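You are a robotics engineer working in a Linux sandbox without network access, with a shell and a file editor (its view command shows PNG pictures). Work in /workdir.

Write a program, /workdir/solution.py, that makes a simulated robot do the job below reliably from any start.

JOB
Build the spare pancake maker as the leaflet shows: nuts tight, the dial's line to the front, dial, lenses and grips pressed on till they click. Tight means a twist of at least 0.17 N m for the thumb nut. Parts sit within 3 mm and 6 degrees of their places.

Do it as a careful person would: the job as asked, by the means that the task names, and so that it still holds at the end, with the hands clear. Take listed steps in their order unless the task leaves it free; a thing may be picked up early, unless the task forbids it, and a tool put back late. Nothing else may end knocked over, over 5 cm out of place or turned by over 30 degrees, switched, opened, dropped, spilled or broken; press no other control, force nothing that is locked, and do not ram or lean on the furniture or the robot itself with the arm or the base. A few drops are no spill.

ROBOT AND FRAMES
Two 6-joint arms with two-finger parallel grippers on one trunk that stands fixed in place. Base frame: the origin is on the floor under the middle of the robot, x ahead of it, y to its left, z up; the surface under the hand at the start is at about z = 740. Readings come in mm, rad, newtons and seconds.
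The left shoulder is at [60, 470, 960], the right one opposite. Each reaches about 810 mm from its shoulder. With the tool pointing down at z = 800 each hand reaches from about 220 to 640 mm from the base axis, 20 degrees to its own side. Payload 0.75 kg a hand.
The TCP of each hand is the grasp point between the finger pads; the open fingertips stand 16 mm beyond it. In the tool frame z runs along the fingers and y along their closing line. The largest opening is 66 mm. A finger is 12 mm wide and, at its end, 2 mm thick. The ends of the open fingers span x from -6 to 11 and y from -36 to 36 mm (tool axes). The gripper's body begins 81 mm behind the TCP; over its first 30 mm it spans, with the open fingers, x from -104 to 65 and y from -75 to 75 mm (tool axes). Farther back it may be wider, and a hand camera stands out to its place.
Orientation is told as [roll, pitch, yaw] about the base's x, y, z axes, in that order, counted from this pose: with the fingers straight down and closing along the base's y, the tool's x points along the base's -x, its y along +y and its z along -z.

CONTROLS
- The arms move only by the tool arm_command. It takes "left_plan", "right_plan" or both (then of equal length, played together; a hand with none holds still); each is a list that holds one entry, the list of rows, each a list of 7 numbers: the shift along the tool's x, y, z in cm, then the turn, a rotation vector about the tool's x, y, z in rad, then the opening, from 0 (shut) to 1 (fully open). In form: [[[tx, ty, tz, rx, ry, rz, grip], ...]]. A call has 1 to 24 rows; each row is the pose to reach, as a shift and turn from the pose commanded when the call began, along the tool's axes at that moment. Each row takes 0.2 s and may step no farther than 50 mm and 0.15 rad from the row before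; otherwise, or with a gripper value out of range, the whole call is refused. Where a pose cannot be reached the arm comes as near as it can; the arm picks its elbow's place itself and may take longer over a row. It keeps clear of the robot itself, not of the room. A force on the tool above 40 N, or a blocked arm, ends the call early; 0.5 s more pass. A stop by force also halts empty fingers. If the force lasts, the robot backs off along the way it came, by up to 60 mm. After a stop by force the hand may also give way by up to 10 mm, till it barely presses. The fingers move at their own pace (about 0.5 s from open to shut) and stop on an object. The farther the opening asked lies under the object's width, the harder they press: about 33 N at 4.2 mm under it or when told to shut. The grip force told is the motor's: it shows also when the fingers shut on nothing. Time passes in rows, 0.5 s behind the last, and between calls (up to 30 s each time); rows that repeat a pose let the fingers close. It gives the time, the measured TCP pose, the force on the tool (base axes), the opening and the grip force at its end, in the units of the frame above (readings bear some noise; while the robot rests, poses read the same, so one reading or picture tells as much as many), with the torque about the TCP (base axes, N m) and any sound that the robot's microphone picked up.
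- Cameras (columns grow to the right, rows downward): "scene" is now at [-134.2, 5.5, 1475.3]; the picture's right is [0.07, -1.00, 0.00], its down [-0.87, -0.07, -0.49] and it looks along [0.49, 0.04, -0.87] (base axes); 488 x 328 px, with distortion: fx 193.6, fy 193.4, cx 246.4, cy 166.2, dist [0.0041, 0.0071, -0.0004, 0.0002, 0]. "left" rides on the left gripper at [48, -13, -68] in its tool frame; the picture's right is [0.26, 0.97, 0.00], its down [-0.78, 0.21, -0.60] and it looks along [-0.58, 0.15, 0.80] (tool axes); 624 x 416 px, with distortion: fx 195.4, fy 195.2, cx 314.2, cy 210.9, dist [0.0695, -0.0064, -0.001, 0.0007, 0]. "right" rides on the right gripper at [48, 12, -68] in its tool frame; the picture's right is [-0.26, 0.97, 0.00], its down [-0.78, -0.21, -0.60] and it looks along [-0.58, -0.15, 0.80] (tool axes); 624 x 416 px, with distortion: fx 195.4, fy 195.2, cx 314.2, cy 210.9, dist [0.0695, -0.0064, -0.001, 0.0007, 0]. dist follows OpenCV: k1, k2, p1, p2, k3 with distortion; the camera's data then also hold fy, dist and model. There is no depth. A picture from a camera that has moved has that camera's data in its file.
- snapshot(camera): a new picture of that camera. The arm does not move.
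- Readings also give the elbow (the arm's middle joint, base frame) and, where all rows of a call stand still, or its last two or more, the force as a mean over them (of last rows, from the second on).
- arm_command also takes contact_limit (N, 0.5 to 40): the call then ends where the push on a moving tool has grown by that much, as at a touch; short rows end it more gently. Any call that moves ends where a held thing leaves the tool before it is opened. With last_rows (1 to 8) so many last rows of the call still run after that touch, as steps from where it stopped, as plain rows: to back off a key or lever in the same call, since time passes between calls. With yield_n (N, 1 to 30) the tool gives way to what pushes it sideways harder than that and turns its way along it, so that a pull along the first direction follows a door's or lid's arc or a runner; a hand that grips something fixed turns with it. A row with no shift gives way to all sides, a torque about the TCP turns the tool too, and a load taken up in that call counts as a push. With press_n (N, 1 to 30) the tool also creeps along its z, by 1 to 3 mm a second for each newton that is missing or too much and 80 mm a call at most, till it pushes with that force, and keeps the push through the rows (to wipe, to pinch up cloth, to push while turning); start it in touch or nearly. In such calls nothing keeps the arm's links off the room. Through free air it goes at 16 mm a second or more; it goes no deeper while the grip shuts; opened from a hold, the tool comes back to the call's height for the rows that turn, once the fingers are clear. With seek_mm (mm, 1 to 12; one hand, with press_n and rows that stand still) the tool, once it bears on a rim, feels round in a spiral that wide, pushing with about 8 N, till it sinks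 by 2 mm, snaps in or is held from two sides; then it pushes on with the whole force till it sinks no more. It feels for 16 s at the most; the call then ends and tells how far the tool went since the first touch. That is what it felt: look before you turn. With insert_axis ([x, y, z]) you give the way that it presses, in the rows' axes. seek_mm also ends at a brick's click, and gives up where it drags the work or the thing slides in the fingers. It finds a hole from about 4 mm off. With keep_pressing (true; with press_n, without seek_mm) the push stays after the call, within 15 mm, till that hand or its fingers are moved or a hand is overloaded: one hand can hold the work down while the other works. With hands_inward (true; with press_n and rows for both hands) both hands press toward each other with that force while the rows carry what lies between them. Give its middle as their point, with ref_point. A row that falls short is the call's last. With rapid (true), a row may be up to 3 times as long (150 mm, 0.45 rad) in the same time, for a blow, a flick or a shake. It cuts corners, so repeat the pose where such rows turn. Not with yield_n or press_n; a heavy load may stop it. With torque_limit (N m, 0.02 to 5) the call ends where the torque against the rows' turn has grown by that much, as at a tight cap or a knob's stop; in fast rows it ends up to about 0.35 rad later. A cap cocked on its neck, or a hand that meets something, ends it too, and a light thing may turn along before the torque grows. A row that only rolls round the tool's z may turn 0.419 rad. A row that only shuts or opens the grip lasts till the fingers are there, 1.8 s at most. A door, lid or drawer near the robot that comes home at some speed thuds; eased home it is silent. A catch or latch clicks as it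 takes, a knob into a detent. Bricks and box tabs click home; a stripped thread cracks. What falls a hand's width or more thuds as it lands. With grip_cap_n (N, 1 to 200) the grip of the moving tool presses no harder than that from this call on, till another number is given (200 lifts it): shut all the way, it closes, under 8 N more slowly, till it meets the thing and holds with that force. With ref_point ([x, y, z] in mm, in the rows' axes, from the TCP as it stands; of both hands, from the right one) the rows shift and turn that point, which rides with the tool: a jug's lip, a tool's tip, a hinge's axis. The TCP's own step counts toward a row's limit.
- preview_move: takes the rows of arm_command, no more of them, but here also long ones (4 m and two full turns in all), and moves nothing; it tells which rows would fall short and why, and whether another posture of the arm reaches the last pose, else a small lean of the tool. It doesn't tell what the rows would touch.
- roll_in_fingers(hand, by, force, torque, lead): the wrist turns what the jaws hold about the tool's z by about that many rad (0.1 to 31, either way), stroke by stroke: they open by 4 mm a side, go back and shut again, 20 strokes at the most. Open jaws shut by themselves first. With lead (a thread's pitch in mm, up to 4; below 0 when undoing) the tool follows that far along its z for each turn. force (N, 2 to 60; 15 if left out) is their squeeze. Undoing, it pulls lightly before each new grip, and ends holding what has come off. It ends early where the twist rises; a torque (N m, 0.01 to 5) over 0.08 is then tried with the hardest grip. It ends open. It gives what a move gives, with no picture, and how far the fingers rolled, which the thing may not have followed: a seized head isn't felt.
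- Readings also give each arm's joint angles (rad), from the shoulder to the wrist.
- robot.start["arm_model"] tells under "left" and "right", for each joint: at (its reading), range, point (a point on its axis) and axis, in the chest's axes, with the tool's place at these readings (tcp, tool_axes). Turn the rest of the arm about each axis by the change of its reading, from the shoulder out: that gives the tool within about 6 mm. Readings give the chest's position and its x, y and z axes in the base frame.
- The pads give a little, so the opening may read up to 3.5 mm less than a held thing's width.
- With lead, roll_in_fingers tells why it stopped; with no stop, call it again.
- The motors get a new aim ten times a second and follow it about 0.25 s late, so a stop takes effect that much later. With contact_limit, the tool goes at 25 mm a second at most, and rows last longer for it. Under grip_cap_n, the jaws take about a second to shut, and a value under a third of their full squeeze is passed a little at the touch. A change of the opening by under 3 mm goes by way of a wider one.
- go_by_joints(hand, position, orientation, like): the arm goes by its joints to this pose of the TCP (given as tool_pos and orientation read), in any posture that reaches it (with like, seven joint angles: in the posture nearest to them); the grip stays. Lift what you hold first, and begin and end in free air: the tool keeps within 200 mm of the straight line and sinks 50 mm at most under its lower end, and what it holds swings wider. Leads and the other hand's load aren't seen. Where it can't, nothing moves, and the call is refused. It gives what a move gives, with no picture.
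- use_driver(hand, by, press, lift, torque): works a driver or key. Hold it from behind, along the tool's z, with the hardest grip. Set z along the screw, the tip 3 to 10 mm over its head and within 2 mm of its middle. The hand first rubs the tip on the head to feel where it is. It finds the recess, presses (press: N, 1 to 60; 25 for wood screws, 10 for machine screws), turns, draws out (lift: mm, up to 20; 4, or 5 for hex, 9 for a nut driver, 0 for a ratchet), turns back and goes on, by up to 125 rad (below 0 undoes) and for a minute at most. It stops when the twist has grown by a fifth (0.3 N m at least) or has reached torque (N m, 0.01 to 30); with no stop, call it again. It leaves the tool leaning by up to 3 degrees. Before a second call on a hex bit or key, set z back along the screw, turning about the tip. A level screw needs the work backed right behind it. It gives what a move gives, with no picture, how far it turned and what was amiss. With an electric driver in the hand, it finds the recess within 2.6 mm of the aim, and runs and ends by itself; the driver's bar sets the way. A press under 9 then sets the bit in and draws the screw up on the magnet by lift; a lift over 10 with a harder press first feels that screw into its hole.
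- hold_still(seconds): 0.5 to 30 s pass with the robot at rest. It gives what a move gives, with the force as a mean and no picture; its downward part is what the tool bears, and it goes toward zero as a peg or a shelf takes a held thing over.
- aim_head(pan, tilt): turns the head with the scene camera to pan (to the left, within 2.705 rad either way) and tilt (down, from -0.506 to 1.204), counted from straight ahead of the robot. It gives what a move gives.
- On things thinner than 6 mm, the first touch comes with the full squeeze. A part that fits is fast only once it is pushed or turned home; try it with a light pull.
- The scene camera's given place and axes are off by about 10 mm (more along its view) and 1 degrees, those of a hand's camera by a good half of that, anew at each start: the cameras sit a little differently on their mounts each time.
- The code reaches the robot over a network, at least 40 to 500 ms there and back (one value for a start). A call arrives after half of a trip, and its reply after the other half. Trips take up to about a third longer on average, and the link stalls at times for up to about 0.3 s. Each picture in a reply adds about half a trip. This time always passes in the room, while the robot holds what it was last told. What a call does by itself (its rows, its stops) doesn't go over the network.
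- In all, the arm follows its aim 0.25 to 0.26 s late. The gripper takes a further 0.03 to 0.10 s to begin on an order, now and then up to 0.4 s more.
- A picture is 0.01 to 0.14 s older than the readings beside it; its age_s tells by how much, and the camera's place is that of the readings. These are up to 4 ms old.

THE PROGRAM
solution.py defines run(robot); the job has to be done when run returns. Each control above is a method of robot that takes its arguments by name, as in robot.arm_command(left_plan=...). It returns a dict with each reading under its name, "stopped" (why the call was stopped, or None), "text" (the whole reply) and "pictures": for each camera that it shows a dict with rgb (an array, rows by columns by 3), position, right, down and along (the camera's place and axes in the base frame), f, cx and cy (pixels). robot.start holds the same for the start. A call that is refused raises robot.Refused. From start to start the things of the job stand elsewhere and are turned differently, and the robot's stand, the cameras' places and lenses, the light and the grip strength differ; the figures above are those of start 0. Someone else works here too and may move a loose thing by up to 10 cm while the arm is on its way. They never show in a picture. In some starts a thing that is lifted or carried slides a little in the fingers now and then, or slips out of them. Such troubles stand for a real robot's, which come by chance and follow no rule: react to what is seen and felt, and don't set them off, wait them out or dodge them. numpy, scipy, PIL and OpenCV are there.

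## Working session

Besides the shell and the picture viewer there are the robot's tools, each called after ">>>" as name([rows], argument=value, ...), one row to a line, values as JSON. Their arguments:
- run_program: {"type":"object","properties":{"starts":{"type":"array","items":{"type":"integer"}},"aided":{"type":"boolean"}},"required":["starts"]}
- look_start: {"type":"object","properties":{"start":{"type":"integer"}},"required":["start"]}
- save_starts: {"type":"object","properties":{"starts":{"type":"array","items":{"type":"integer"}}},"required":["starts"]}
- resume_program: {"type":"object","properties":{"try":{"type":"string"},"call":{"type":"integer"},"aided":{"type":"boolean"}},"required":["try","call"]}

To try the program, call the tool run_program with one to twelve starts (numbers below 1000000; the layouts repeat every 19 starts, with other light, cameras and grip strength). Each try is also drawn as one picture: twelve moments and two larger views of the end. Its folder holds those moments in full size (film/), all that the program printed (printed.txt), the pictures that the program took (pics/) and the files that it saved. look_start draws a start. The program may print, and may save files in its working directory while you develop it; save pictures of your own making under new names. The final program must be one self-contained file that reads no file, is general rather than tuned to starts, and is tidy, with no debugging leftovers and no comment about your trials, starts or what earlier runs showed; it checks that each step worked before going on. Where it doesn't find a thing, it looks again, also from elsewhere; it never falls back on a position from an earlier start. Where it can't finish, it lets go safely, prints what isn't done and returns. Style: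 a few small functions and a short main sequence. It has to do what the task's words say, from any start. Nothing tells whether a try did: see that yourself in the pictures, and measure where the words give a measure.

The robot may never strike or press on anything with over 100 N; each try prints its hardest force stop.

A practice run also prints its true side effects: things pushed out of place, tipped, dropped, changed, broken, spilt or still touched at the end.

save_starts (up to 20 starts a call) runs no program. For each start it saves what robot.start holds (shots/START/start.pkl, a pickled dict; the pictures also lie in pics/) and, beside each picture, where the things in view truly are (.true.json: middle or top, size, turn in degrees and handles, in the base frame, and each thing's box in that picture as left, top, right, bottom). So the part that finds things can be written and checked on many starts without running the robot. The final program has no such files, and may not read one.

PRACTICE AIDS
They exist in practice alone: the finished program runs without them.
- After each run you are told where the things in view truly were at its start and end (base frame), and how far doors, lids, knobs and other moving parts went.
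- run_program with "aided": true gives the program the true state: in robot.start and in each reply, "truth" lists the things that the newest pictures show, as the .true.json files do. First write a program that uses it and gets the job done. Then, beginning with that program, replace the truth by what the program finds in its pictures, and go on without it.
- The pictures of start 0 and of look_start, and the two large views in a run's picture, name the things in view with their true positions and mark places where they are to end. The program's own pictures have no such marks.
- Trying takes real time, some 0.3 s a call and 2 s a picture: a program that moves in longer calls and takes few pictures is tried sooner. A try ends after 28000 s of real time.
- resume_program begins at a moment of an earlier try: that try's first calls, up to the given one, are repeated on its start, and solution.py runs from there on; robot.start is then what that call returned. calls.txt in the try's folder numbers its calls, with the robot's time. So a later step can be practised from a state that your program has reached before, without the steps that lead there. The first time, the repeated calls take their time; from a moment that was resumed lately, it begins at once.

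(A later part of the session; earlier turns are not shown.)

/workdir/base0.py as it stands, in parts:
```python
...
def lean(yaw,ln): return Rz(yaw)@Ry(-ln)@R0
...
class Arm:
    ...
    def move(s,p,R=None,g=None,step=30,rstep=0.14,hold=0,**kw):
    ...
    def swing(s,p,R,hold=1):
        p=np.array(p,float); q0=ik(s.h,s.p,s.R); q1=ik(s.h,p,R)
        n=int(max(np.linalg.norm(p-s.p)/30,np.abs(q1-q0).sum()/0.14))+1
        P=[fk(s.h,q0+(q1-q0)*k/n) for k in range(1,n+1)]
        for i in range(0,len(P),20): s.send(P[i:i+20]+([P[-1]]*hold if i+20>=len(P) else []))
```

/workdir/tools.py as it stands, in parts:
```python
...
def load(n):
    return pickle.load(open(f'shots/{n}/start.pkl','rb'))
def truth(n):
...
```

```bash
cd /workdir; cat src/a_geometry.py src/b_solids.py src/c_parts.py src/d_vision.py
```

```text
"""Builds the spare pancake maker in the leaflet's order.

The joints read some degrees wrong, so every grasp and every fit is steered by the hand's camera: the edges of
simple solid models of the parts are matched to the picture. Lengths are in mm, angles in rad, poses are 4 x 4.
"""
import itertools
import math
from dataclasses import dataclass, field

import cv2
import numpy as np
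from scipy.optimize import least_squares
from scipy.spatial.transform import Rotation

TABLE = 740.0
UP = np.array([0.0, 0.0, 1.0])


class Trouble(Exception):
    """A step did not work."""


# ---------------------------------------------------------------- poses

def turn(vector):
    return cv2.Rodrigues(np.asarray(vector, float))[0]


def turn_vector(rotation):
    return Rotation.from_matrix(rotation[:3, :3]).as_rotvec()


def pose(place=(0, 0, 0), rotation=np.eye(3)):
    result = np.eye(4)
    result[:3, :3], result[:3, 3] = rotation, place
    return result


def upright(x, y, z=TABLE, yaw=0.0):
    return pose((x, y, z), turn((0, 0, yaw)))


def inverse(frame):
    return pose(-frame[:3, :3].T @ frame[:3, 3], frame[:3, :3].T)


def carry(frame, points):
    return np.asarray(points, float) @ frame[:3, :3].T + frame[:3, 3]


def nudged(frame, step):
    """The frame shifted by step[:3] and turned by step[3:], along its own axes."""
    return frame @ pose(step[:3], turn(step[3:]))


def step_between(first, second):
    relative = inverse(first) @ second
    return np.r_[relative[:3, 3], turn_vector(relative)]


def shifted(frame, shift):
    return pose(frame[:3, 3] + shift, frame[:3, :3])


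def yaw_of(frame):
    return math.atan2(frame[1, 0], frame[0, 0])


def wrap(angle, period=2 * math.pi):
    return (angle + period / 2) % period - period / 2


def norm(vectors):
    return np.linalg.norm(vectors, axis=-1)


def unit(vectors):
    return vectors / (norm(vectors)[..., None] + 1e-12)


def polar(radius, degrees):
    return radius * math.cos(math.radians(degrees)), radius * math.sin(math.radians(degrees))


# ---------------------------------------------------------------- solids: their edges, and where rays enter them

PAINT = 0.02


def spaced(length):
    count = int(np.clip(round(length / 2.0), 3, 150))
    return (np.arange(count)[:, None] + 0.5) / count


def line(start, end):
    start, end = np.asarray(start, float), np.asarray(end, float)
    share = spaced(norm(end - start))
    return np.c_[start + share * (end - start), np.tile(unit(end - start), (len(share), 1))]


def circle(centre, radius, z):
    angle = 2 * math.pi * spaced(max(2 * math.pi * radius, 32))
    return np.c_[centre + radius * np.c_[np.cos(angle), np.sin(angle)], 0 * angle + z,
                 -np.sin(angle), np.cos(angle), 0 * angle]


def within_radius(offset, rays, radius):
    """The stretch of each ray that lies within the radius of an axis; offset and rays are square to that axis."""
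    a, b = (rays ** 2).sum(-1) + 1e-12, (rays * offset).sum(-1)
    square = b * b - a * ((offset ** 2).sum(-1) - radius ** 2)
    root = np.sqrt(np.maximum(square, 0))
    return np.where(square > 0, (-b - root) / a, np.inf), (-b + root) / a


def within_heights(eye, rays, low, high):
    ends = (np.array([[low], [high]]) - eye[2]) / (rays[:, 2] + 1e-12)
    return ends.min(0), ends.max(0)


class Round:
    """An upright cylinder or tube. One with no height is a painted disc; a smooth one shows only its outline."""

    def __init__(self, colour, radius, low, high, at=(0, 0), bore=0.0, smooth=False):
        self.colour, self.radius, self.low, self.high, self.bore = colour, radius, low, max(high, low + PAINT), bore
        self.at, self.smooth = np.array(at, float), smooth

    def edges(self, eye):
        result = [circle(self.at, radius, self.high) for radius in (self.radius, self.bore) if radius]
        if self.high - self.low > 1:
            result.append(circle(self.at, self.radius, self.low))
            away = eye[:2] - self.at
            spread = math.degrees(math.acos(min(self.radius / norm(away), 1)))
            for side in (-spread, spread):
                foot = self.at + polar(self.radius + 0.02, math.degrees(math.atan2(away[1], away[0])) + side)
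                result.append(line((*foot, self.low), (*foot, self.high)))
        return np.vstack(result)

    def enter(self, eye, rays):
        top, bottom = within_heights(eye, rays, self.low, self.high)
        near, far = within_radius(eye[:2] - self.at, rays[:, :2], self.radius)
        depth = np.maximum(top, near)
        if self.bore:
            inside, wall = within_radius(eye[:2] - self.at, rays[:, :2], self.bore)
            depth = np.where((inside < depth) & (depth < wall), wall, depth)
        return np.where((depth < np.minimum(bottom, far)) & (depth > 0), depth, np.inf), (depth == top) | self.smooth


class Prism:
    """An upright convex prism, its corners counter-clockwise. One with no height is a painted patch."""

    def __init__(self, colour, corners, low, high):
        self.colour, self.corners, self.low, self.high = colour, np.array(corners, float), low, max(high, low + PAINT)

    def edges(self, eye):
        result = []
        for a, b in zip(self.corners, np.roll(self.corners, -1, 0)):
            result.append(line((*a, self.high), (*b, self.high)))
            if self.high - self.low > 1:
                result += [line((*a, self.low), (*b, self.low)), line((*a, self.low), (*a, self.high))]
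        return np.vstack(result)

    def enter(self, eye, rays):
        top, bottom = within_heights(eye, rays, self.low, self.high)
        outward = (np.roll(self.corners, -1, 0) - self.corners)[:, ::-1] * (1, -1)
        rate = rays[:, :2] @ outward.T + 1e-12
        crossing = ((self.corners - eye[:2]) * outward).sum(1) / rate
        depth = np.maximum(top, np.where(rate < 0, crossing, -np.inf).max(1))
        leave = np.minimum(bottom, np.where(rate > 0, crossing, np.inf).min(1))
        return np.where((depth < leave) & (depth > 0), depth, np.inf), depth == top


class Rod:
    """A bent round rod along a level path."""

    def __init__(self, colour, radius, path, z):
        self.colour, self.radius, self.path = colour, radius, np.array([(*point, z) for point in path], float)

    def edges(self, eye):
        axis = np.vstack([line(a, b) for a, b in zip(self.path, self.path[1:])])
        side = unit(np.cross(axis[:, 3:], eye - axis[:, :3])) * (self.radius + 0.05)
        return np.vstack([np.c_[axis[:, :3] + sign * side, axis[:, 3:]] for sign in (-1, 1)])

    def enter(self, eye, rays):
        along, length = unit(np.diff(self.path, axis=0)), norm(np.diff(self.path, axis=0))
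        offset = eye - self.path[:-1]
        start, rate = (offset * along).sum(1), rays @ along.T
        depth = within_radius(offset - start[:, None] * along, rays[:, None] - rate[..., None] * along, self.radius)[0]
        reach = start + rate * np.minimum(depth, 1e6)
        depth = np.where((reach > -0.5) & (reach < length + 0.5) & (depth > 0), depth, np.inf).min(1)
        return depth, np.ones(len(rays), bool)


def box(colour, width, depth, low, high, at=(0, 0)):
    return Prism(colour, np.array([(-1, -1), (1, -1), (1, 1), (-1, 1)]) * (width / 2, depth / 2) + at, low, high)


def cap(colour, radius, height, bevel):
    """A cylinder with a rounded upper edge."""
    return [Round(colour, radius - bevel * inward, 0, height - bevel * down, smooth=True)
            for inward, down in ((0, 0.8), (0.3, 0.28), (0.8, 0))]


def frame_of_bars(colour, width, depth, wall, low, high, at):
    """Four bars round an opening of that width and depth."""
    x, y = at
    return ([box(colour, width + 2 * wall, wall, low, high, (x, y + s * (depth + wall) / 2)) for s in (-1, 1)]
            + [box(colour, wall, depth, low, high, (x + s * (width + wall) / 2, y)) for s in (-1, 1)])


def first_hit(bodies, eye, rays):
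    """How far along each ray the first of the (solids, pose) bodies lies, its colour there, and a number per face."""
    depth, colour = np.full(len(rays), np.inf), np.tile(np.array(BLUE, float), (len(rays), 1))
    face, numbers = np.zeros(len(rays), int), itertools.count(1, 2)
    for solids, frame in bodies:
        local_eye, local_rays = carry(inverse(frame), eye), rays @ frame[:3, :3]
        for solid in solids:
            entry, on_top = solid.enter(local_eye, local_rays)
            nearer = np.flatnonzero(entry < depth)
            depth[nearer], face[nearer] = entry[nearer], next(numbers) + on_top[nearer]
            colour[nearer] = np.where(on_top[nearer], 1.0, 0.65)[:, None] * solid.colour
    return depth, colour, face

BLUE, CREAM, BLACK, DARK = (110, 135, 165), (220, 216, 195), (35, 35, 35), (70, 66, 66)
YELLOW, BROWN, TEAL, RED, GREEN = (190, 155, 25), (110, 70, 55), (50, 120, 120), (190, 35, 25), (35, 135, 55)
METAL = (np.nan,) * 3

# ---------------------------------------------------------------- matching models to a picture

class View:
    """A picture with its lens. Points and poses are given in the camera's frame."""

    def __init__(self, picture, hidden=None):
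        self.rgb = cv2.GaussianBlur(picture["rgb"].astype(np.float32), (0, 0), 0.6)
        self.focal = np.array([picture["f"], picture["fy"]])
        self.centre = np.array([picture["cx"], picture["cy"]])
        self.distortion = np.array(picture["dist"], float)
        self.told = pose(picture["position"], np.array([picture[k] for k in ("right", "down", "along")]).T)
        self.told[:3, :3] = turn(turn_vector(self.told))
        self.hidden = np.zeros(self.rgb.shape[:2], bool) if hidden is None else hidden

    def project(self, points):
        flat = np.clip(points[..., :2] / np.maximum(points[..., 2:], 1.0), -2.2, 2.2)
        x, y = flat[..., 0], flat[..., 1]
        k1, k2, p1, p2, k3 = self.distortion
        r = x * x + y * y
        gain = 1 + r * (k1 + r * (k2 + r * k3))
        bent = np.stack([x * gain + 2 * p1 * x * y + p2 * (r + 2 * x * x),
                         y * gain + p1 * (r + 2 * y * y) + 2 * p2 * x * y], -1)
        return bent * self.focal + self.centre

    def rays(self, pixels):
        wanted = np.asarray(pixels, float)
        rays = np.concatenate([(wanted - self.centre) / self.focal, np.ones_like(wanted[..., :1])], -1)
        for _ in range(12):
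            rays[..., :2] += 0.8 * (wanted - self.project(rays)) / self.focal
        return rays

    def shows(self, points, margin=3):
        pixels = np.rint(self.project(points)).astype(int)
        limit = np.array(self.hidden.shape[::-1]) - 1
        inside = ((pixels >= margin) & (pixels <= limit - margin)).all(-1) & (points[..., 2] > 15)
        pixels = np.clip(pixels, 0, limit)
        return inside & ~self.hidden[pixels[..., 1], pixels[..., 0]]

    def colours(self, pixels, image=None):
        return cv2.remap(self.rgb if image is None else image, pixels.astype(np.float32), None, cv2.INTER_LINEAR,
                         borderMode=cv2.BORDER_REPLICATE)


class Outline:
    """The visible edges of a body, each with the step in colour that is expected across it."""

    def __init__(self, view, solids, frame, others=()):
        edges = np.vstack([solid.edges(inverse(frame)[:3, 3]) for solid in solids])
        index = np.flatnonzero(view.shows(carry(frame, edges[:, :3])))
        points, tangents = carry(frame, edges[index, :3]), edges[index, 3:] @ frame[:3, :3].T
        across = np.cross(points, tangents)
        aside = unit(across) * norm(points)[:, None] * 0.003
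        bodies = [(solids, frame), *others]
        hits = first_hit(bodies, np.zeros(3), np.vstack([points, points + aside, points - aside]))
        depth, colour, face = (np.split(values, 3) for values in hits)
        step = colour[1] - colour[2]
        shiny = np.isnan(step).any(1)
        keep = (depth[0] > 1 - 0.5 / norm(points)) & (norm(across) > 0.3 * norm(points))
        keep &= np.where(shiny, face[1] != face[2], norm(np.nan_to_num(step)) > 20)
        self.view, self.index, self.points, self.shiny = view, index[keep], edges[index[keep], :3], shiny[keep]
        self.step = unit(np.nan_to_num(step[keep]))
        pixels = view.project(points[keep])
        self.tangent = unit(view.project(points[keep] + 0.1 * tangents[keep]) - pixels)
        self.normal = self.tangent[:, ::-1] * (-1, 1)
        self.normal *= np.sign(((view.project((points + aside)[keep]) - pixels) * self.normal).sum(1))[:, None]

    def pixels(self, frame):
        return self.view.project(carry(frame, self.points))

    def motion(self, frame):
        """How the edge pixels move with the six small steps of the body: edges x 2 x 6."""
        sizes = np.array([0.01] * 3 + [1e-4] * 3)
        moved = np.stack([self.pixels(nudged(frame, step)) for step in np.diag(sizes)], -1)
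        return (moved - self.pixels(frame)[..., None]) / sizes

    def response(self, change):
        """How well changes in colour (edges x places x 3) agree with the expected steps."""
        along = (change * self.step[:, None]).sum(-1)
        return np.where(self.shiny[:, None], 0.8 * norm(change), along)

    def match(self, frame, reach):
        """For each edge point: how far along its normal the picture's edge lies, and how clear it is (0 to 1)."""
        offsets = np.arange(-reach - 1.5, reach + 1.6, 0.5)
        spots = self.pixels(frame)[:, None] + offsets[:, None] * self.normal[:, None]
        profile = sum(self.view.colours(spots + k * self.tangent[:, None]) for k in (-1, 0, 1)) / 3
        strength, offsets = self.response(profile[:, 2:] - profile[:, :-2]), offsets[1:-1]
        before, middle, after = strength[:, :-2], strength[:, 1:-1], strength[:, 2:]
        peaks = np.where((middle >= before) & (middle > after) & (middle > 0), middle, 0)
        best = (np.sqrt(peaks) * np.exp(-0.5 * (offsets[1:-1] / reach) ** 2)).argmax(1)
        a, b, c, peak = (values[np.arange(len(best)), best] for values in (before, middle, after, peaks))
        fine = np.clip(0.5 * (a - c) / np.minimum(a - 2 * b + c, -1e-6), -1, 1)
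        return offsets[1:-1][best] + 0.5 * fine, np.clip((peak - 3) / 12, 0, 1)

    def likely_steps(self, frame, spread, count):
        """The best few of many poses drawn from the covariance, as steps from the frame."""
        steps = np.random.default_rng(0).multivariate_normal(np.zeros(6), 1.5 * spread, 3000)
        steps[0] = 0
        some = np.unique(np.linspace(0, len(self.points) - 1, 160).astype(int))
        shifts = self.motion(frame)[some] @ steps.T
        blur = np.clip(shifts.std(2).mean() / 6, 0.8, 2.5)
        soft = cv2.GaussianBlur(self.view.rgb, (0, 0), blur)
        spots, normal = self.pixels(frame)[some, None] + shifts.transpose(0, 2, 1), self.normal[some, None] * blur
        change = self.view.colours(spots + normal, soft) - self.view.colours(spots - normal, soft)
        strength = np.where(self.shiny[some, None], 0.8 * norm(change), (change * self.step[some, None]).sum(-1))
        order, chosen = np.argsort(-np.tanh(strength / 50).sum(0)), []
        for k in order[:200]:
            if len(chosen) < count and all(np.abs(shifts[..., k] - shifts[..., j]).mean() > blur for j in chosen):
                chosen.append(k)
        return steps[chosen]


@dataclass
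class Fit:
    frame: np.ndarray
    information: np.ndarray
    quality: float
    edges: int


def refine(view, solids, start, expected, spread, others):
    """Pulls the model's edges onto the picture's, held near the expected pose by the covariance."""
    frame, stiffness, information, quality = start, np.linalg.inv(spread), np.zeros((6, 6)), 0.0
    for number, reach in enumerate((4, 3, 2.5, 2, 1.5, 1.5)):
        if number in (0, 3):
            outline = Outline(view, solids, frame, others)
        if len(outline.points) < 10:
            return Fit(frame, np.zeros((6, 6)), 0.0, 0)
        offset, clear = outline.match(frame, reach)
        slope = (outline.motion(frame) * outline.normal[..., None]).sum(1)
        step, drift = np.zeros(6), step_between(expected, frame)
        for _ in range(4):
            weight = clear / (1 + ((offset - slope @ step) / (0.35 * reach)) ** 2) ** 2
            weight *= 4 / (1 + len(weight) / 100)
            information = (slope.T * weight) @ slope
            step = np.linalg.solve(information + stiffness, slope.T @ (weight * offset) - stiffness @ drift)
        frame = nudged(frame, step)
        quality = np.mean(np.sqrt(clear) * np.exp(-((offset - slope @ step) / 0.9) ** 2))
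    return Fit(frame, information, quality, len(outline.points))


def fit(view, solids, expected, spread, others=(), tries=3):
    """Finds a body in the picture, given its expected pose and the covariance of that pose."""
    outline = Outline(view, solids, expected, others)
    if len(outline.points) < 10:
        return Fit(expected, np.zeros((6, 6)), 0.0, 0)
    starts = [nudged(expected, step) for step in outline.likely_steps(expected, spread, tries)]
    return max((refine(view, solids, start, expected, spread, others) for start in starts), key=lambda f: f.quality)
```

```bash
cd /workdir; cat dev.py; cat t5.py; cat t6.py; cat tools.py
```

```text
import pickle, json, glob, os, sys
exec(''.join(open(f).read() for f in sorted(glob.glob('/workdir/src/[a-y]_*.py'))))
from tools import load, truth, save, grid
np.set_printoptions(suppress=True,linewidth=200,precision=2)
def overlay(view,rgb,items,s=3,box=None,flip=True):
    im=cv2.resize(rgb,None,fx=s,fy=s,interpolation=cv2.INTER_CUBIC)
    allp=[]
    for k,(solids,frame) in enumerate(items):
        o=Outline(view,solids,frame,[it for j,it in enumerate(items) if j!=k])
        if len(o.points)==0: continue
        px=o.pixels(frame); off,cl=o.match(frame,1.5); allp.append(px)
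        for p,d,c in zip(px,off,cl):
            cv2.circle(im,tuple(np.rint(((p+0.5)*s-0.5)*16).astype(int)),14,(0,255,0) if c>0.2 and abs(d)<0.6 else (255,0,255),-1,cv2.LINE_AA,4)
    if box is not None:
        c=np.vstack(allp); c=(c.min(0)+c.max(0))/2 if len(box)==2 else np.array(box[2:])
        im=cv2.getRectSubPix(im,(int(box[0]*s),int(box[1]*s)),(float(round(c[0]*s)),float(round(c[1]*s))))
    return im[::-1,::-1] if flip else im
def readpose(r,h): return pose(r[h+'_tool_pos'],Rotation.from_euler('xyz',r[h+'_orientation']).as_matrix()@np.diag([-1,1,-1]))
def darkmask(L,h):
    m=np.percentile(np.array([e['pic']['rgb'].max(2) for e in L if e['h']==h]),85,axis=0)<95
    return cv2.dilate(cv2.morphologyEx(m.astype(np.uint8),cv2.MORPH_OPEN,np.ones((3,3))),np.ones((7,7)))>0
def rect(view,frame,z,x0,x1,y0,y1,s,gridstep=10):
    X,Y=np.meshgrid(np.arange(x0,x1,1/s),np.arange(y1,y0,-1/s))
    im=view.colours(view.project(carry(frame,np.stack([X,Y,0*X+z],-1)))).astype(np.uint8).copy()
    for x in range(int(np.ceil(x0/gridstep))*gridstep,int(x1),gridstep):
        for y in range(int(np.ceil(y0/gridstep))*gridstep,int(y1),gridstep):
            cv2.circle(im,(int(round((x-x0)*s)),int(round((y1-y)*s))),2 if x%50==0 and y%50==0 else 1,(255,0,0) if x*y else (0,160,0),-1)
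    return im
_sp=spaced
def bundle(make,par,free,views,frames,iters=6,reach=2.0,fixpose=False,priors=None,verbose=True,psig=5.0):
    """adjust model params + per-view poses"""
    global spaced
    par=dict(par); frames=list(frames)
    for it in range(iters):
        rows=[];rhs=[];ws=[]
        nP=len(free); n=nP+6*len(views)
        A=np.zeros((n,n)); b=np.zeros(n); res=[]
        for k,(v,F) in enumerate(zip(views,frames)):
            rec=[]
            def sp1(l): s=_sp(l); rec.append(s); return s
            spaced=sp1; o=Outline(v,make(par),F); spaced=_sp
            if len(o.points)<10: continue
            r=reach*(1-0.5*it/max(iters-1,1)); off,cl=o.match(F,round(r*2)/2)
            J=np.zeros((len(off),n)); J[:,nP+6*k:nP+6*k+6]=(o.motion(F)*o.normal[...,None]).sum(1)
            px=o.pixels(F)
            for j,name in enumerate(free):
                p2=dict(par); p2[name]+=0.01; itr=iter(rec); spaced=lambda l:next(itr)
                E=np.vstack([s.edges(inverse(F)[:3,3]) for s in make(p2)]); spaced=_sp
                J[:,j]=((v.project(carry(F,E[o.index,:3]))-px)*o.normal).sum(1)/0.01
            w=cl/(1+(off/(0.45*r))**2)**2
            A+=(J.T*w)@J; b+=J.T@(w*off); res.append(np.mean(np.sqrt(cl)*np.exp(-(off/0.9)**2)))
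            if priors is not None:
                S=np.linalg.inv(priors[k][1]); sl=slice(nP+6*k,nP+6*k+6); A[sl,sl]+=S; b[sl]-=S@step_between(priors[k][0],F)
        A+=np.diag([1/psig**2]*nP+([1e8]*6 if fixpose else [1e-2]*3+[100]*3)*len(views))
        d=np.linalg.solve(A,b)
        for j,name in enumerate(free): par[name]+=d[j]
        frames=[nudged(F,d[nP+6*k:nP+6*k+6]) for k,F in enumerate(frames)]
    if verbose:
        sd=np.sqrt(np.diag(np.linalg.inv(A)))
        print(' '.join(f'{nm}={par[nm]:.2f}({sd[j]:.2f})' for j,nm in enumerate(free))); print('q',np.array(res))
    return par,frames
def cam_spread(F,mm,rad):
    """covariance of body step due to camera pose uncertainty"""
    I=inverse(F); R,t=I[:3,:3],I[:3,3]
    K=np.array([[0,-t[2],t[1]],[t[2],0,-t[0]],[-t[1],t[0],0]])
    Ad=np.block([[R,K@R],[np.zeros((3,3)),R]])
    return Ad@np.diag([mm**2]*3+[rad**2]*3)@Ad.T
from t2 import *
import base0
par,Fs=pickle.load(open('hb.pkl','rb'))
idx=list(range(28,42)); V=[View(L[i]['pic'],hid) for i in idx]
def make2(p):
    S=make(p)
    S[0].low=p['z0']
    for s in S:
        if s.low==0: s.low=p['z0']
    S+=[box(CREAM,p['kw'],p['kd'],p['floor'],p['kz'],(0,p['ky'])),box(CREAM,p['dw'],p['kd'],p['kz'],p['dz'],(0,p['ky']))]
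    S+=[box(YELLOW,p['gw'],p['kd'],p['kz'],p['kz'],(s*p['gx'],p['ky'])) for s in(-1,1)]
    return S
par.update(p1x=39,p1y=-22.5,p3y=45,pr=3,z0=0,kw=42,kd=12,kz=25,ky=-82,dw=8,dz=34,gw=8,gx=11,sz=52)
par,Fs=bundle(make2,par,[k for k in par if k not in('R','H')],V,Fs,iters=6,reach=3)
pickle.dump((par,Fs),open('hb2.pkl','wb'))
dz=58-par['sz']
def res(x,show=False):
    out=[]
    H=upright(508+x[12],-20+x[13],740,np.radians(-80)+x[14])@upright(0,32,x[15]+dz)
    for i,v,F in zip(idx,V,Fs):
        r=L[i]['read']; q=np.delete(r['left_joint angles'],2)
        T0=pose(*base0.fk('left',q)); T1=pose(*base0.fk('left',q+x[:6]))
        C=nudged(T1@inverse(T0)@v.told,x[6:12])
        e=step_between(C,H@inverse(F))*[1,1,1,57.3,57.3,57.3]
        if show: print(e,q)
        out+=list(e*[1,1,1,3,3,3])
    return np.r_[out,x[:6]/0.03,x[6:9]/4,x[9:12]/0.008,x[12:14]/0.3,x[14]/0.005,x[15]/1]
s=least_squares(res,np.zeros(16)); res(s.x,True); print(np.degrees(s.x[:6]),s.x[6:9],np.degrees(s.x[9:12]),s.x[12:])
pickle.dump(s.x,open('cal0.pkl','wb'))
from dev import *
import base0
L=pickle.load(open('runs/007_start0/log.pkl','rb')); hid=darkmask(L,'left'); x=pickle.load(open('cal0.pkl','rb'))
L6=pickle.load(open('runs/006_start0/log.pkl','rb')); hidr=darkmask(L6,'right')
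def cam(e,v):
    if e['h']=='right': return v.told
    q=np.delete(e['read']['left_joint angles'],2); return nudged(pose(*base0.fk('left',q+x[:6]))@inverse(pose(*base0.fk('left',q)))@v.told,x[6:12])
WHITE=(225,225,215); HOLE=(25,25,25)
def ear(col,ang,r0,w0,r1,w1,r2,w2,z0,z1):
    P=np.array([(r0,-w0),(r1,-w1),(r2,-w2),(r2,w2),(r1,w1),(r0,w0)],float); a=np.radians(ang)
    return Prism(col,P@np.array([[np.cos(a),np.sin(a)],[-np.sin(a),np.cos(a)]]),z0,z1)
def elpath(p):
    half=[(p['lx'],p['ly']),(p['lx'],p['y1']),(p['x2'],p['y2'])]+[polar(p['R'],a) for a in np.linspace(p['a0'],90,12)]
    return half+[(-a,b) for a,b in half[-2::-1]]
M={
'fuse':('heat fuse',(0,0),lambda p:[box(YELLOW,p['w'],p['d'],0,p['h'])]+[box((150,150,150),p['pw'],p['pd'],p['h'],p['h'],(0,s*p['py'])) for s in(-1,1)],dict(w=14,d=26,h=16,pw=9,pd=4.5,py=8),['d']),
'thermo':('thermostat',(0,-3.5),lambda p:[box(BROWN,p['w'],p['d'],0,p['h']),box(WHITE,p['sw'],p['sd'],p['h'],p['h'],(0,p['sy'])),Round(METAL,p['r'],p['h'],p['H'])]+[box(YELLOW,p['tw'],19-12,p['tz']-1,p['tz'],(s*p['tx'],p['ty'])) for s in(-1,1)],dict(w=34,d=24,h=22,sw=31,sd=5,sy=-8.5,r=3,H=40,tw=6,tz=12,tx=9,ty=15.5),['w']),
'cover':('control cover',(0,0),lambda p:[box(TEAL,p['w'],p['d'],0,p['h']),Round(HOLE,p['hr'],p['h'],p['h'])]+[q for s,c in((-1,RED),(1,GREEN)) for q in(Round(c,p['dr'],p['h'],p['h'],(s*p['px'],0)),Round(c,p['pr'],p['h'],p['H'],(s*p['px'],0)))]+[Round(WHITE,p[f'r{k}'],p['h'],p['h'],polar(p['dd'],p[f'a{k}'])) for k in range(4)],dict(w=106,d=54,h=28,hr=4.5,dr=11,px=36,pr=3,H=36,dd=20,r0=1.2,a0=270,r1=1.6,a1=200,r2=2,a2=130,r3=2.4,a3=60),['w']),
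'dial':('heat dial',(0,0),lambda p:[Round(BLACK,p['r'],0,p['h']),box(WHITE,p['lw'],p['ll'],p['h'],p['h'],(0,p['ly']))],dict(r=13.5,h=16,lw=3,ll=11,ly=-7.5),['h']),
'red':('red lens',(0,0),lambda p:cap(RED,p['r'],p['h'],p['b']),dict(r=8,h=16,b=3),['r','h']),
'nut':('thumb nut',(0,0),lambda p:[Round(METAL,p['r'],p['l'],p['h']),Round(HOLE,p['hr'],p['h'],p['h'])],dict(r=11.6,h=14.5,l=3,hr=3),['h']),
'insul':('insulator',(0,0),lambda p:[Round(WHITE,p['r'],0,p['h']),Round(WHITE,p['nr'],p['h'],p['H']),Round(HOLE,p['hr'],p['H'],p['H'])],dict(r=17,h=18,nr=7,H=27,hr=3.7),['r']),
'shield':('heat shield',(0,0),lambda p:[Round(METAL,p['R'],0,p['h'],bore=p['Ri']),Round(METAL,p['Ri'],0,p['f']),Round(METAL,p['kr'],p['f'],p['H'])]+[Round((70,80,100),p['hr'],p['f'],p['f'],polar(p['hR'],a)) for a in(90,210,330)],dict(R=72,Ri=70.5,h=10,f=2,kr=11,H=25,hr=4.2,hR=45),['hR']),
'element':('heating element',(0,12.5),lambda p:[Rod(DARK,p['r'],elpath(p),24)]+[Rod(YELLOW,p['r'],[(s*p['lx'],p['ly']),(s*p['lx'],-87)],24) for s in(-1,1)],dict(R=58,r=4,lx=11,ly=-75,y1=-63,x2=15,y2=-56.5,a0=-66),['R']),
'plate':('hot plate',(0,0),lambda p:[Round(DARK,p['R'],0,p['h'],bore=p['Ri']),Round(DARK,p['Ri'],0,p['f'])]+[ear(DARK,a,90,p['w0'],p['r1'],p['w1'],p['r2'],p['w2'],0,p['ez']) for a in(0,180)]+[ear(DARK,a,90,p['v0'],p['s1'],p['v1'],p['s2'],p['v2'],0,p['ez']) for a in(45,225)]+[Round(METAL,p['pr'],p['ez'],p['H'],(s*p['px'],0)) for s in(-1,1)]+[Round((60,75,100),p['hr'],p['ez'],p['ez'],polar(108,a)) for a in(45,225)],dict(R=95,Ri=91,h=10,f=6,w0=19,r1=120,w1=12,r2=126,w2=5,v0=15,s1=115,v1=10,s2=121,v2=4,ez=5,pr=5,H=31,px=113,hr=4),['R']),
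}
T={}
for t in truth(0): T[t['name']]=t
T['insulator']=dict(centre=[309,-55],yaw=0); T['thumb nut']=dict(centre=[322,124],yaw=0)
ims=[];OUT={}
for tag,(nm,off,make,par,fixed) in M.items():
    if len(sys.argv)>1 and tag not in sys.argv: continue
    E=[e for e in L if e['tag']==tag] if tag!='plate' else L6[48:61]
    t=T[nm]; W=upright(*t['centre'][:2],740,np.radians(t['yaw']))@upright(*off,0)
    V=[View(e['pic'],hid if e['h']=='left' else hidr) for e in E]; Fs=[];pri=[]
    for e,v in zip(E,V):
        F=inverse(cam(e,v))@W; S=cam_spread(F,*((2,0.01) if tag!='plate' else (6,0.04)))+np.diag([64,64,1,0,0,0.001]); f=fit(v,make(par),F,S,tries=6); Fs.append(f.frame); pri.append((F,S))
    print(tag)
    par,Fs=bundle(make,par,[k for k in par if k not in fixed],V,Fs,iters=8,reach=3,priors=pri)
    print([np.round(step_between(p[0],F)[:3],1).tolist() for p,F in zip(pri,Fs)])
    OUT[tag]=(W,Fs,E)
    w=300 if tag in('shield','element','plate') else 200 if tag=='cover' else 100
    for k in(0,len(V)-1) if tag!='plate' else (4,9): ims.append(overlay(V[k],E[k]['pic']['rgb'],[(make(par),Fs[k])],300/w,(w,w)))
save('v/a.png',grid(ims,5))
pickle.dump(OUT,open('parts.pkl','wb'))
import pickle, json, numpy as np, cv2, glob, os
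def load(n):
    return pickle.load(open(f'shots/{n}/start.pkl','rb'))
def truth(n):
    d={}
    out=[]
    for c in ['scene','left','right']:
        for t in json.load(open(f'shots/{n}/pics/000_{c}.true.json'))['things']:
            k=(t['name'],tuple(t['centre']))
            if k not in d:
                d[k]=t; out.append(t)
    return out
def save(name,rgb,s=1):
    if s!=1: rgb=cv2.resize(rgb,None,fx=s,fy=s,interpolation=cv2.INTER_CUBIC)
    cv2.imwrite(name,rgb[...,::-1])
def proj(pic,P):
    P=np.atleast_2d(P)-pic['position']; c=P@np.array([pic['right'],pic['down'],pic['along']]).T
    x,y=c[:,0]/c[:,2],c[:,1]/c[:,2]; k1,k2,p1,p2,k3=pic['dist']; r=x*x+y*y; d=1+k1*r+k2*r*r
    return np.c_[pic['f']*(x*d+2*p1*x*y+p2*(r+2*x*x))+pic['cx'],pic['fy']*(y*d+p1*(r+2*y*y)+2*p2*x*y)+pic['cy']]
def crop(pic,P,w,s):
    u=proj(pic,P)[0]
    return cv2.resize(cv2.getRectSubPix(pic['rgb'],(w,w),(float(round(u[0])),float(round(u[1]))))[::-1,::-1],None,fx=s,fy=s,interpolation=cv2.INTER_CUBIC)
def grid(ims,n):
    ims=list(ims)
    while len(ims)%n: ims.append(ims[0]*0)
    return np.vstack([np.hstack(ims[i:i+n]) for i in range(0,len(ims),n)])
```

View /workdir/start0/pics/000_scene.png

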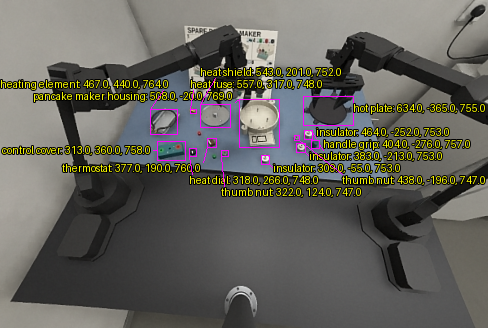

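```bash
cd /workdir; cat t2.py; cat fing.py; cat solution.py | tail -40; export OMP_NUM_THREADS=1; python -c "
from tools import *
for t in truth(0): print(t)
s=load(0); print(s.keys()); print(s['text'])
"; ls v
```

```text
from dev import *
L=pickle.load(open('runs/007_start0/log.pkl','rb'))
hid=darkmask(L,'left')
H=upright(508,-20,740,np.radians(-80))@upright(0,35,0)
def make(p,full=True):
    S=[Round(CREAM,p['R'],0,p['H'],bore=p['Ri'])]
    S+=frame_of_bars(CREAM,p['cw'],p['cd'],p['cwall'],p['pz'],p['cz'],(0,p['py']))
    y0=p['py']-p['cd']/2-p['cwall']-p['lip']
    S+=[box(CREAM,p['bw'],-80-y0,0,p['pz'],(0,(y0-80)/2))]
    S+=frame_of_bars(BLACK,p['tw'],p['td'],p['fwall'],p['pz'],p['fz'],(p['tx'],p['ty']))
    S+=frame_of_bars(BLACK,p['uw'],p['ud'],p['fwall'],p['pz'],p['fz'],(p['ux'],p['uy']))
    if full:
        S+=[Round(CREAM,p['Ri'],0,p['floor'])]
        for s in(-1,1): S+=[Round(CREAM,p['br'],0,p['bz'],(s*p['bx'],s*p['by'])),Round(METAL,p['sr'],p['bz'],p['sz'],(s*p['bx'],s*p['by']))]
        for x,y in((-p['p1x'],p['p1y']),(p['p1x'],p['p1y']),(0,p['p3y'])): S+=[Round(METAL,p['pr'],p['floor'],p['pinz'],(x,y))]
    return S
par=dict(R=90,Ri=86.5,H=40,cw=107,cd=55,cwall=2.5,pz=8,cz=12,py=-134,lip=0.5,bw=112,tw=35,td=26,fwall=2.5,fz=12,tx=0,ty=-134,uw=15,ud=27,ux=-30,uy=-134,
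 floor=6,br=14,bz=40,bx=81,by=66,sr=3,sz=58,p1x=36,p1y=-21,p3y=42,pr=3,pinz=26)
if __name__=='__main__':
    idx=list(range(28,42)); V=[View(L[i]['pic'],hid) for i in idx]; Fs=[]
    for v in V:
        F=inverse(v.told)@H; f=fit(v,make(par,False),F,cam_spread(F,5,0.04),tries=8); Fs.append(f.frame)
        print(round(f.quality,2),step_between(v.told,H@inverse(f.frame))*[1,1,1,57,57,57])
    par,Fs=bundle(lambda p:make(p,False),par,'Ri H cw cd cwall cz py tw td fwall fz tx ty uw ud ux uy'.split(),V,Fs,iters=10,reach=4)
    pickle.dump((par,Fs),open('hb.pkl','wb'))
    save('v/a.png',grid([overlay(V[k],L[idx[k]]['pic']['rgb'],[(make(par),Fs[k])],2,(470,330,312,170)) for k in(1,3,10,11)],2))
from dev import *
L=pickle.load(open('runs/007_start0/log.pkl','rb'))
M=np.array([np.r_[(m:=inverse(readpose(e['read'],'left'))@View(e['pic']).told)[:3,3],np.degrees(turn_vector(m))] for e in L]); print(M.mean(0),M.std(0))
ims=[]
for h in('left','right'):
    acc=0
    for n in range(19):
        s=load(n); p=s['pictures'][h]
        if h=='left': print(n,p['f'],p['cx'],p['cy'],p['dist'][0],s['pictures']['scene']['f'],s['pictures']['scene']['position'])
        acc=acc+np.clip(p['rgb'].max(2).astype(float),50,90)
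    ims.append(((acc/19-50)*6).astype(np.uint8))
cv2.imwrite('v/a.png',np.hstack(ims))
def run(robot):
    L=Arm(robot,'left'); Rr=Arm(robot,'right')
    def snap(a,tag):
        r=robot.snapshot(camera=a.h); LOG.append(dict(tag=tag,h=a.h,read={k:v for k,v in a.last.items() if k!='pictures'},pic=r['pictures'][a.h],truth=r['truth'],cmd=(a.p.copy(),a.R.copy())))
    Rr.swing([350,-400,1000],rpy2R([0,0,0]))
    def around(a,tag,c,z,back,yaws):
        for yw in yaws:
            p=np.array([c[0]+back*np.cos(yw),c[1]+back*np.sin(yw),z])
            az=np.arctan2(*(p-SH[a.h])[1::-1])
            for ln in np.arange(0,0.9,0.05):
                R=Rz(az)@Ry(-ln)@Rz(yw-az)@R0
                if ok(a.h,p,R) and ok(a.h,[*p[:2],max(z,850)],R): break
            else: print('skip',tag,yw); continue
            if np.linalg.norm(p[:2]-a.p[:2])>60:
                a.swing([*a.p[:2],max(a.p[2],850)],a.R,0); a.swing([*p[:2],max(z,850)],R,0)
            a.swing(p,R); snap(a,tag)
    LY=[-2.9,-1.7,-0.5,0.9]
    around(L,'fuse',[557,317],785,10,LY)
    around(L,'shield',[543,201],815,20,LY[::-1])
    around(L,'element',[467,440],815,20,[-2.4,-1.2,0,1.2])
    around(L,'cover',[313,360],810,10,LY[::-1])
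    around(L,'dial',[318,266],800,15,LY[::2])
    around(L,'red',[422,257],785,15,LY[::-2])
    around(L,'thermo',[377,190],812,10,LY)
    around(L,'nut',[322,124],785,10,LY[::-2])
    around(L,'insul',[309,-55],800,10,LY[::2])
    around(L,'panel',[410,-35],835,20,LY[::-1])
    around(L,'housing',[520,-15],850,20,LY)
    around(L,'housing',[470,-15],900,20,LY[::-1])
    around(L,'block',[465,-25],835,10,[-2.9,-3.4])
    L.swing([400,100,900],lean(-0.8,0))
    def rec(tag):
        FR.append(dict(tag=tag,cmd=(L.p.copy(),L.R.copy()),read={k:v for k,v in L.last.items() if k not in('pictures','truth')}))
    for ax in ([0.707,-0.707,0],[0.707,0.707,0],[0,0,1]):
        for sg,n in ((1,8),(-1,16),(1,8)):
            for k in range(n):
                L.send([(L.p+np.array(ax)*sg*1.5,L.R)]); rec(str(ax))
    for k in range(6):
        L.last=robot.hold_still(seconds=2); rec('hold')
    pickle.dump(LOG,open('log.pkl','wb')); pickle.dump(FR,open('fr.pkl','wb'))
{'name': 'pancake maker housing', 'centre': [508.0, -20.0, 769.0], 'size': [191.0, 254.0, 58.0], 'yaw': -80.0, 'tilt': 0, 'foot_top_z': [740.0, 798.0], 'box': [239, 99, 279, 147]}
{'name': 'thermostat', 'centre': [377.0, 190.0, 760.0], 'size': [34.0, 31.0, 40.0], 'yaw': -145.0, 'tilt': 0, 'foot_top_z': [740.0, 780.0], 'box': [207, 138, 216, 147]}
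{'name': 'heat fuse', 'centre': [557.0, 317.0, 748.0], 'size': [14.0, 26.0, 16.0], 'yaw': -18.0, 'tilt': 0, 'foot_top_z': [740.0, 756.0], 'box': [190, 109, 196, 113]}
{'name': 'control cover', 'centre': [313.0, 360.0, 758.0], 'size': [106.0, 54.0, 36.0], 'yaw': 109.0, 'tilt': 0, 'foot_top_z': [740.0, 776.0], 'box': [157, 141, 185, 160]}
{'name': 'heat shield', 'centre': [543.0, 201.0, 752.0], 'size': [144.0, 144.0, 25.0], 'yaw': -102.0, 'tilt': 0, 'foot_top_z': [740.0, 765.0], 'box': [200, 104, 230, 127]}
{'name': 'insulator', 'centre': [464.0, -252.0, 753.0], 'size': [34.0, 34.0, 27.0], 'yaw': 27.0, 'tilt': 0, 'foot_top_z': [740.0, 767.0], 'box': [304, 130, 312, 139]}
{'name': 'insulator', 'centre': [383.0, -213.0, 753.0], 'size': [34.0, 34.0, 27.0], 'yaw': 105.0, 'tilt': 0, 'foot_top_z': [740.0, 767.0], 'box': [296, 143, 305, 152]}
{'name': 'insulator', 'centre': [309.0, -55.0, 753.0], 'size': [34.0, 34.0, 27.0], 'yaw': 167.0, 'tilt': 0, 'foot_top_z': [740.0, 767.0], 'box': [261, 155, 269, 164]}
{'name': 'heating element', 'centre': [467.0, 440.0, 764.0], 'size': [124.0, 149.0, 8.0], 'yaw': -107.0, 'tilt': 0, 'foot_top_z': [760.0, 768.0], 'box': [150, 109, 177, 134]}
{'name': 'hot plate', 'centre': [634.0, -365.0, 755.0], 'size': [252.0, 190.0, 31.0], 'yaw': 96.0, 'tilt': 0, 'foot_top_z': [740.0, 771.0], 'box': [303, 96, 353, 125]}
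{'name': 'heat dial', 'centre': [318.0, 266.0, 748.0], 'size': [28.0, 28.0, 16.0], 'yaw': -73.0, 'tilt': 0, 'foot_top_z': [740.0, 756.0], 'box': [189, 148, 196, 156]}
{'name': 'red lens', 'centre': [422.0, 257.0, 748.0], 'size': [16.0, 16.0, 16.0], 'yaw': -8.0, 'tilt': 0, 'foot_top_z': [740.0, 756.0]}
{'name': 'green lens', 'centre': [303.0, 167.0, 748.0], 'size': [16.0, 16.0, 16.0], 'yaw': -110.0, 'tilt': 0, 'foot_top_z': [740.0, 756.0]}
{'name': 'thumb nut', 'centre': [322.0, 124.0, 747.0], 'size': [24.0, 24.0, 15.0], 'yaw': 114.0, 'tilt': 0, 'foot_top_z': [740.0, 755.0], 'box': [221, 150, 228, 156]}
{'name': 'handle grip', 'centre': [404.0, -276.0, 757.0], 'size': [26.0, 26.0, 34.0], 'yaw': -100.0, 'tilt': 0, 'foot_top_z': [740.0, 774.0], 'box': [311, 140, 319, 148]}
{'name': 'thumb nut', 'centre': [438.0, -196.0, 747.0], 'size': [24.0, 24.0, 15.0], 'yaw': -64.0, 'tilt': 0, 'foot_top_z': [740.0, 755.0], 'box': [294, 135, 299, 140]}
dict_keys(['stopped', 'text', 't', 'left_tool_pos', 'left_orientation', 'left_ft_force', 'left_wrist_torque', 'left_opening', 'left_grip_force', 'left_joint angles', 'left_elbow', 'right_tool_pos', 'right_orientation', 'right_ft_force', 'right_wrist_torque', 'right_opening', 'right_grip_force', 'right_joint angles', 'right_elbow', 'chest position', 'chest axes', 'head pan, tilt', 'pictures', 'arm_model'])
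t: 0.0
left_tool_pos: [343.6, 80.7, 1017.7]
left_orientation: [0.019, 0.014, -0.004]
left_ft_force: [0.2, -0.7, -0.4]
left_wrist_torque: [0.02, -0.02, -0.02]
left_opening: 65.9
left_grip_force: 0.1
left_joint angles: [0.941, 0.461, 0.0, 1.059, 0.002, 1.646, 0.937]
left_elbow: [170.0, 318.9, 1202.0]
right_tool_pos: [390.9, -233.8, 1003.2]
right_orientation: [-0.012, 0.017, 0.002]
right_ft_force: [-0.7, 0.3, 0.1]
right_wrist_torque: [-0.05, 0.03, 0.03]
right_opening: 65.9
right_grip_force: 0.1
right_joint angles: [0.62, 0.183, 0.0, 1.525, 0.002, 1.454, 0.616]
right_elbow: [152.1, -403.9, 1244.1]
chest position: [-0.0, 0.2, 960.0]
chest axes: [[1.0, 0.0, 0.0], [0.0, 1.0, 0.0], [0.0, 0.0, 1.0]]
head pan, tilt: [0.075, 1.063]
a.png
b.png
c.png
m0.png
m1.png
m2.png
m3.png
```

```bash
cd /workdir; cp base0.py solution.py; cat >> solution.py <<'EOF'

def run(robot):
    t0=time.time()
    A=Arm(robot,'right')
    def rep(tag):
        r=A.last; print(tag,r['t'],r['right_tool_pos'],r['right_orientation'],'F',r['right_ft_force'],r['right_wrist_torque'],r['right_opening'],r['right_grip_force'],r['stopped'])
    def snap(names):
        r=robot.snapshot(camera='right')
        for t in r['truth']:
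            if t['name'] in names: print('   ',t['name'],t['centre'],t['yaw'],t['tilt'])
    R=lean(np.radians(43.5-90),0.0)
    A.g=0.7
    A.swing([472,-78.5,850],R); rep('above'); snap(['pancake maker housing'])
    A.move([472,-78.5,780],step=15,hold=2); rep('down'); snap(['pancake maker housing'])
    A.move(A.p,g=0,hold=4); rep('shut'); snap(['pancake maker housing'])
    A.move(A.p+[0,-70,0],step=10,hold=2); rep('dragged'); snap(['pancake maker housing'])
    A.move(A.p+[0,0,30],step=10,hold=2); rep('lifted'); snap(['pancake maker housing'])
    A.move(A.p+[0,0,-30],step=10,hold=2); rep('lowered')
    A.move(A.p,g=0.7,hold=3); A.move(A.p+[0,0,80],hold=1)
    R=lean(np.radians(6),0.0)
    A.swing([646,-478,830],R); rep('above peg'); snap(['hot plate'])
    A.move([646,-478,768],step=15,hold=2); rep('down'); snap(['hot plate'])
    A.move(A.p,g=0,hold=4); rep('shut'); snap(['hot plate'])
    A.move(A.p+[0,0,60],step=10,hold=4); rep('lifted'); snap(['hot plate'])
    A.last=robot.hold_still(seconds=3); rep('held'); snap(['hot plate'])
    A.move(A.p+[0,0,-60],step=10,hold=2); rep('lowered')
    A.move(A.p,g=0.7,hold=3); A.move(A.p+[0,0,80],hold=1)
    print('wall',t0,time.time())
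EOF
```

```text
(no output)
```

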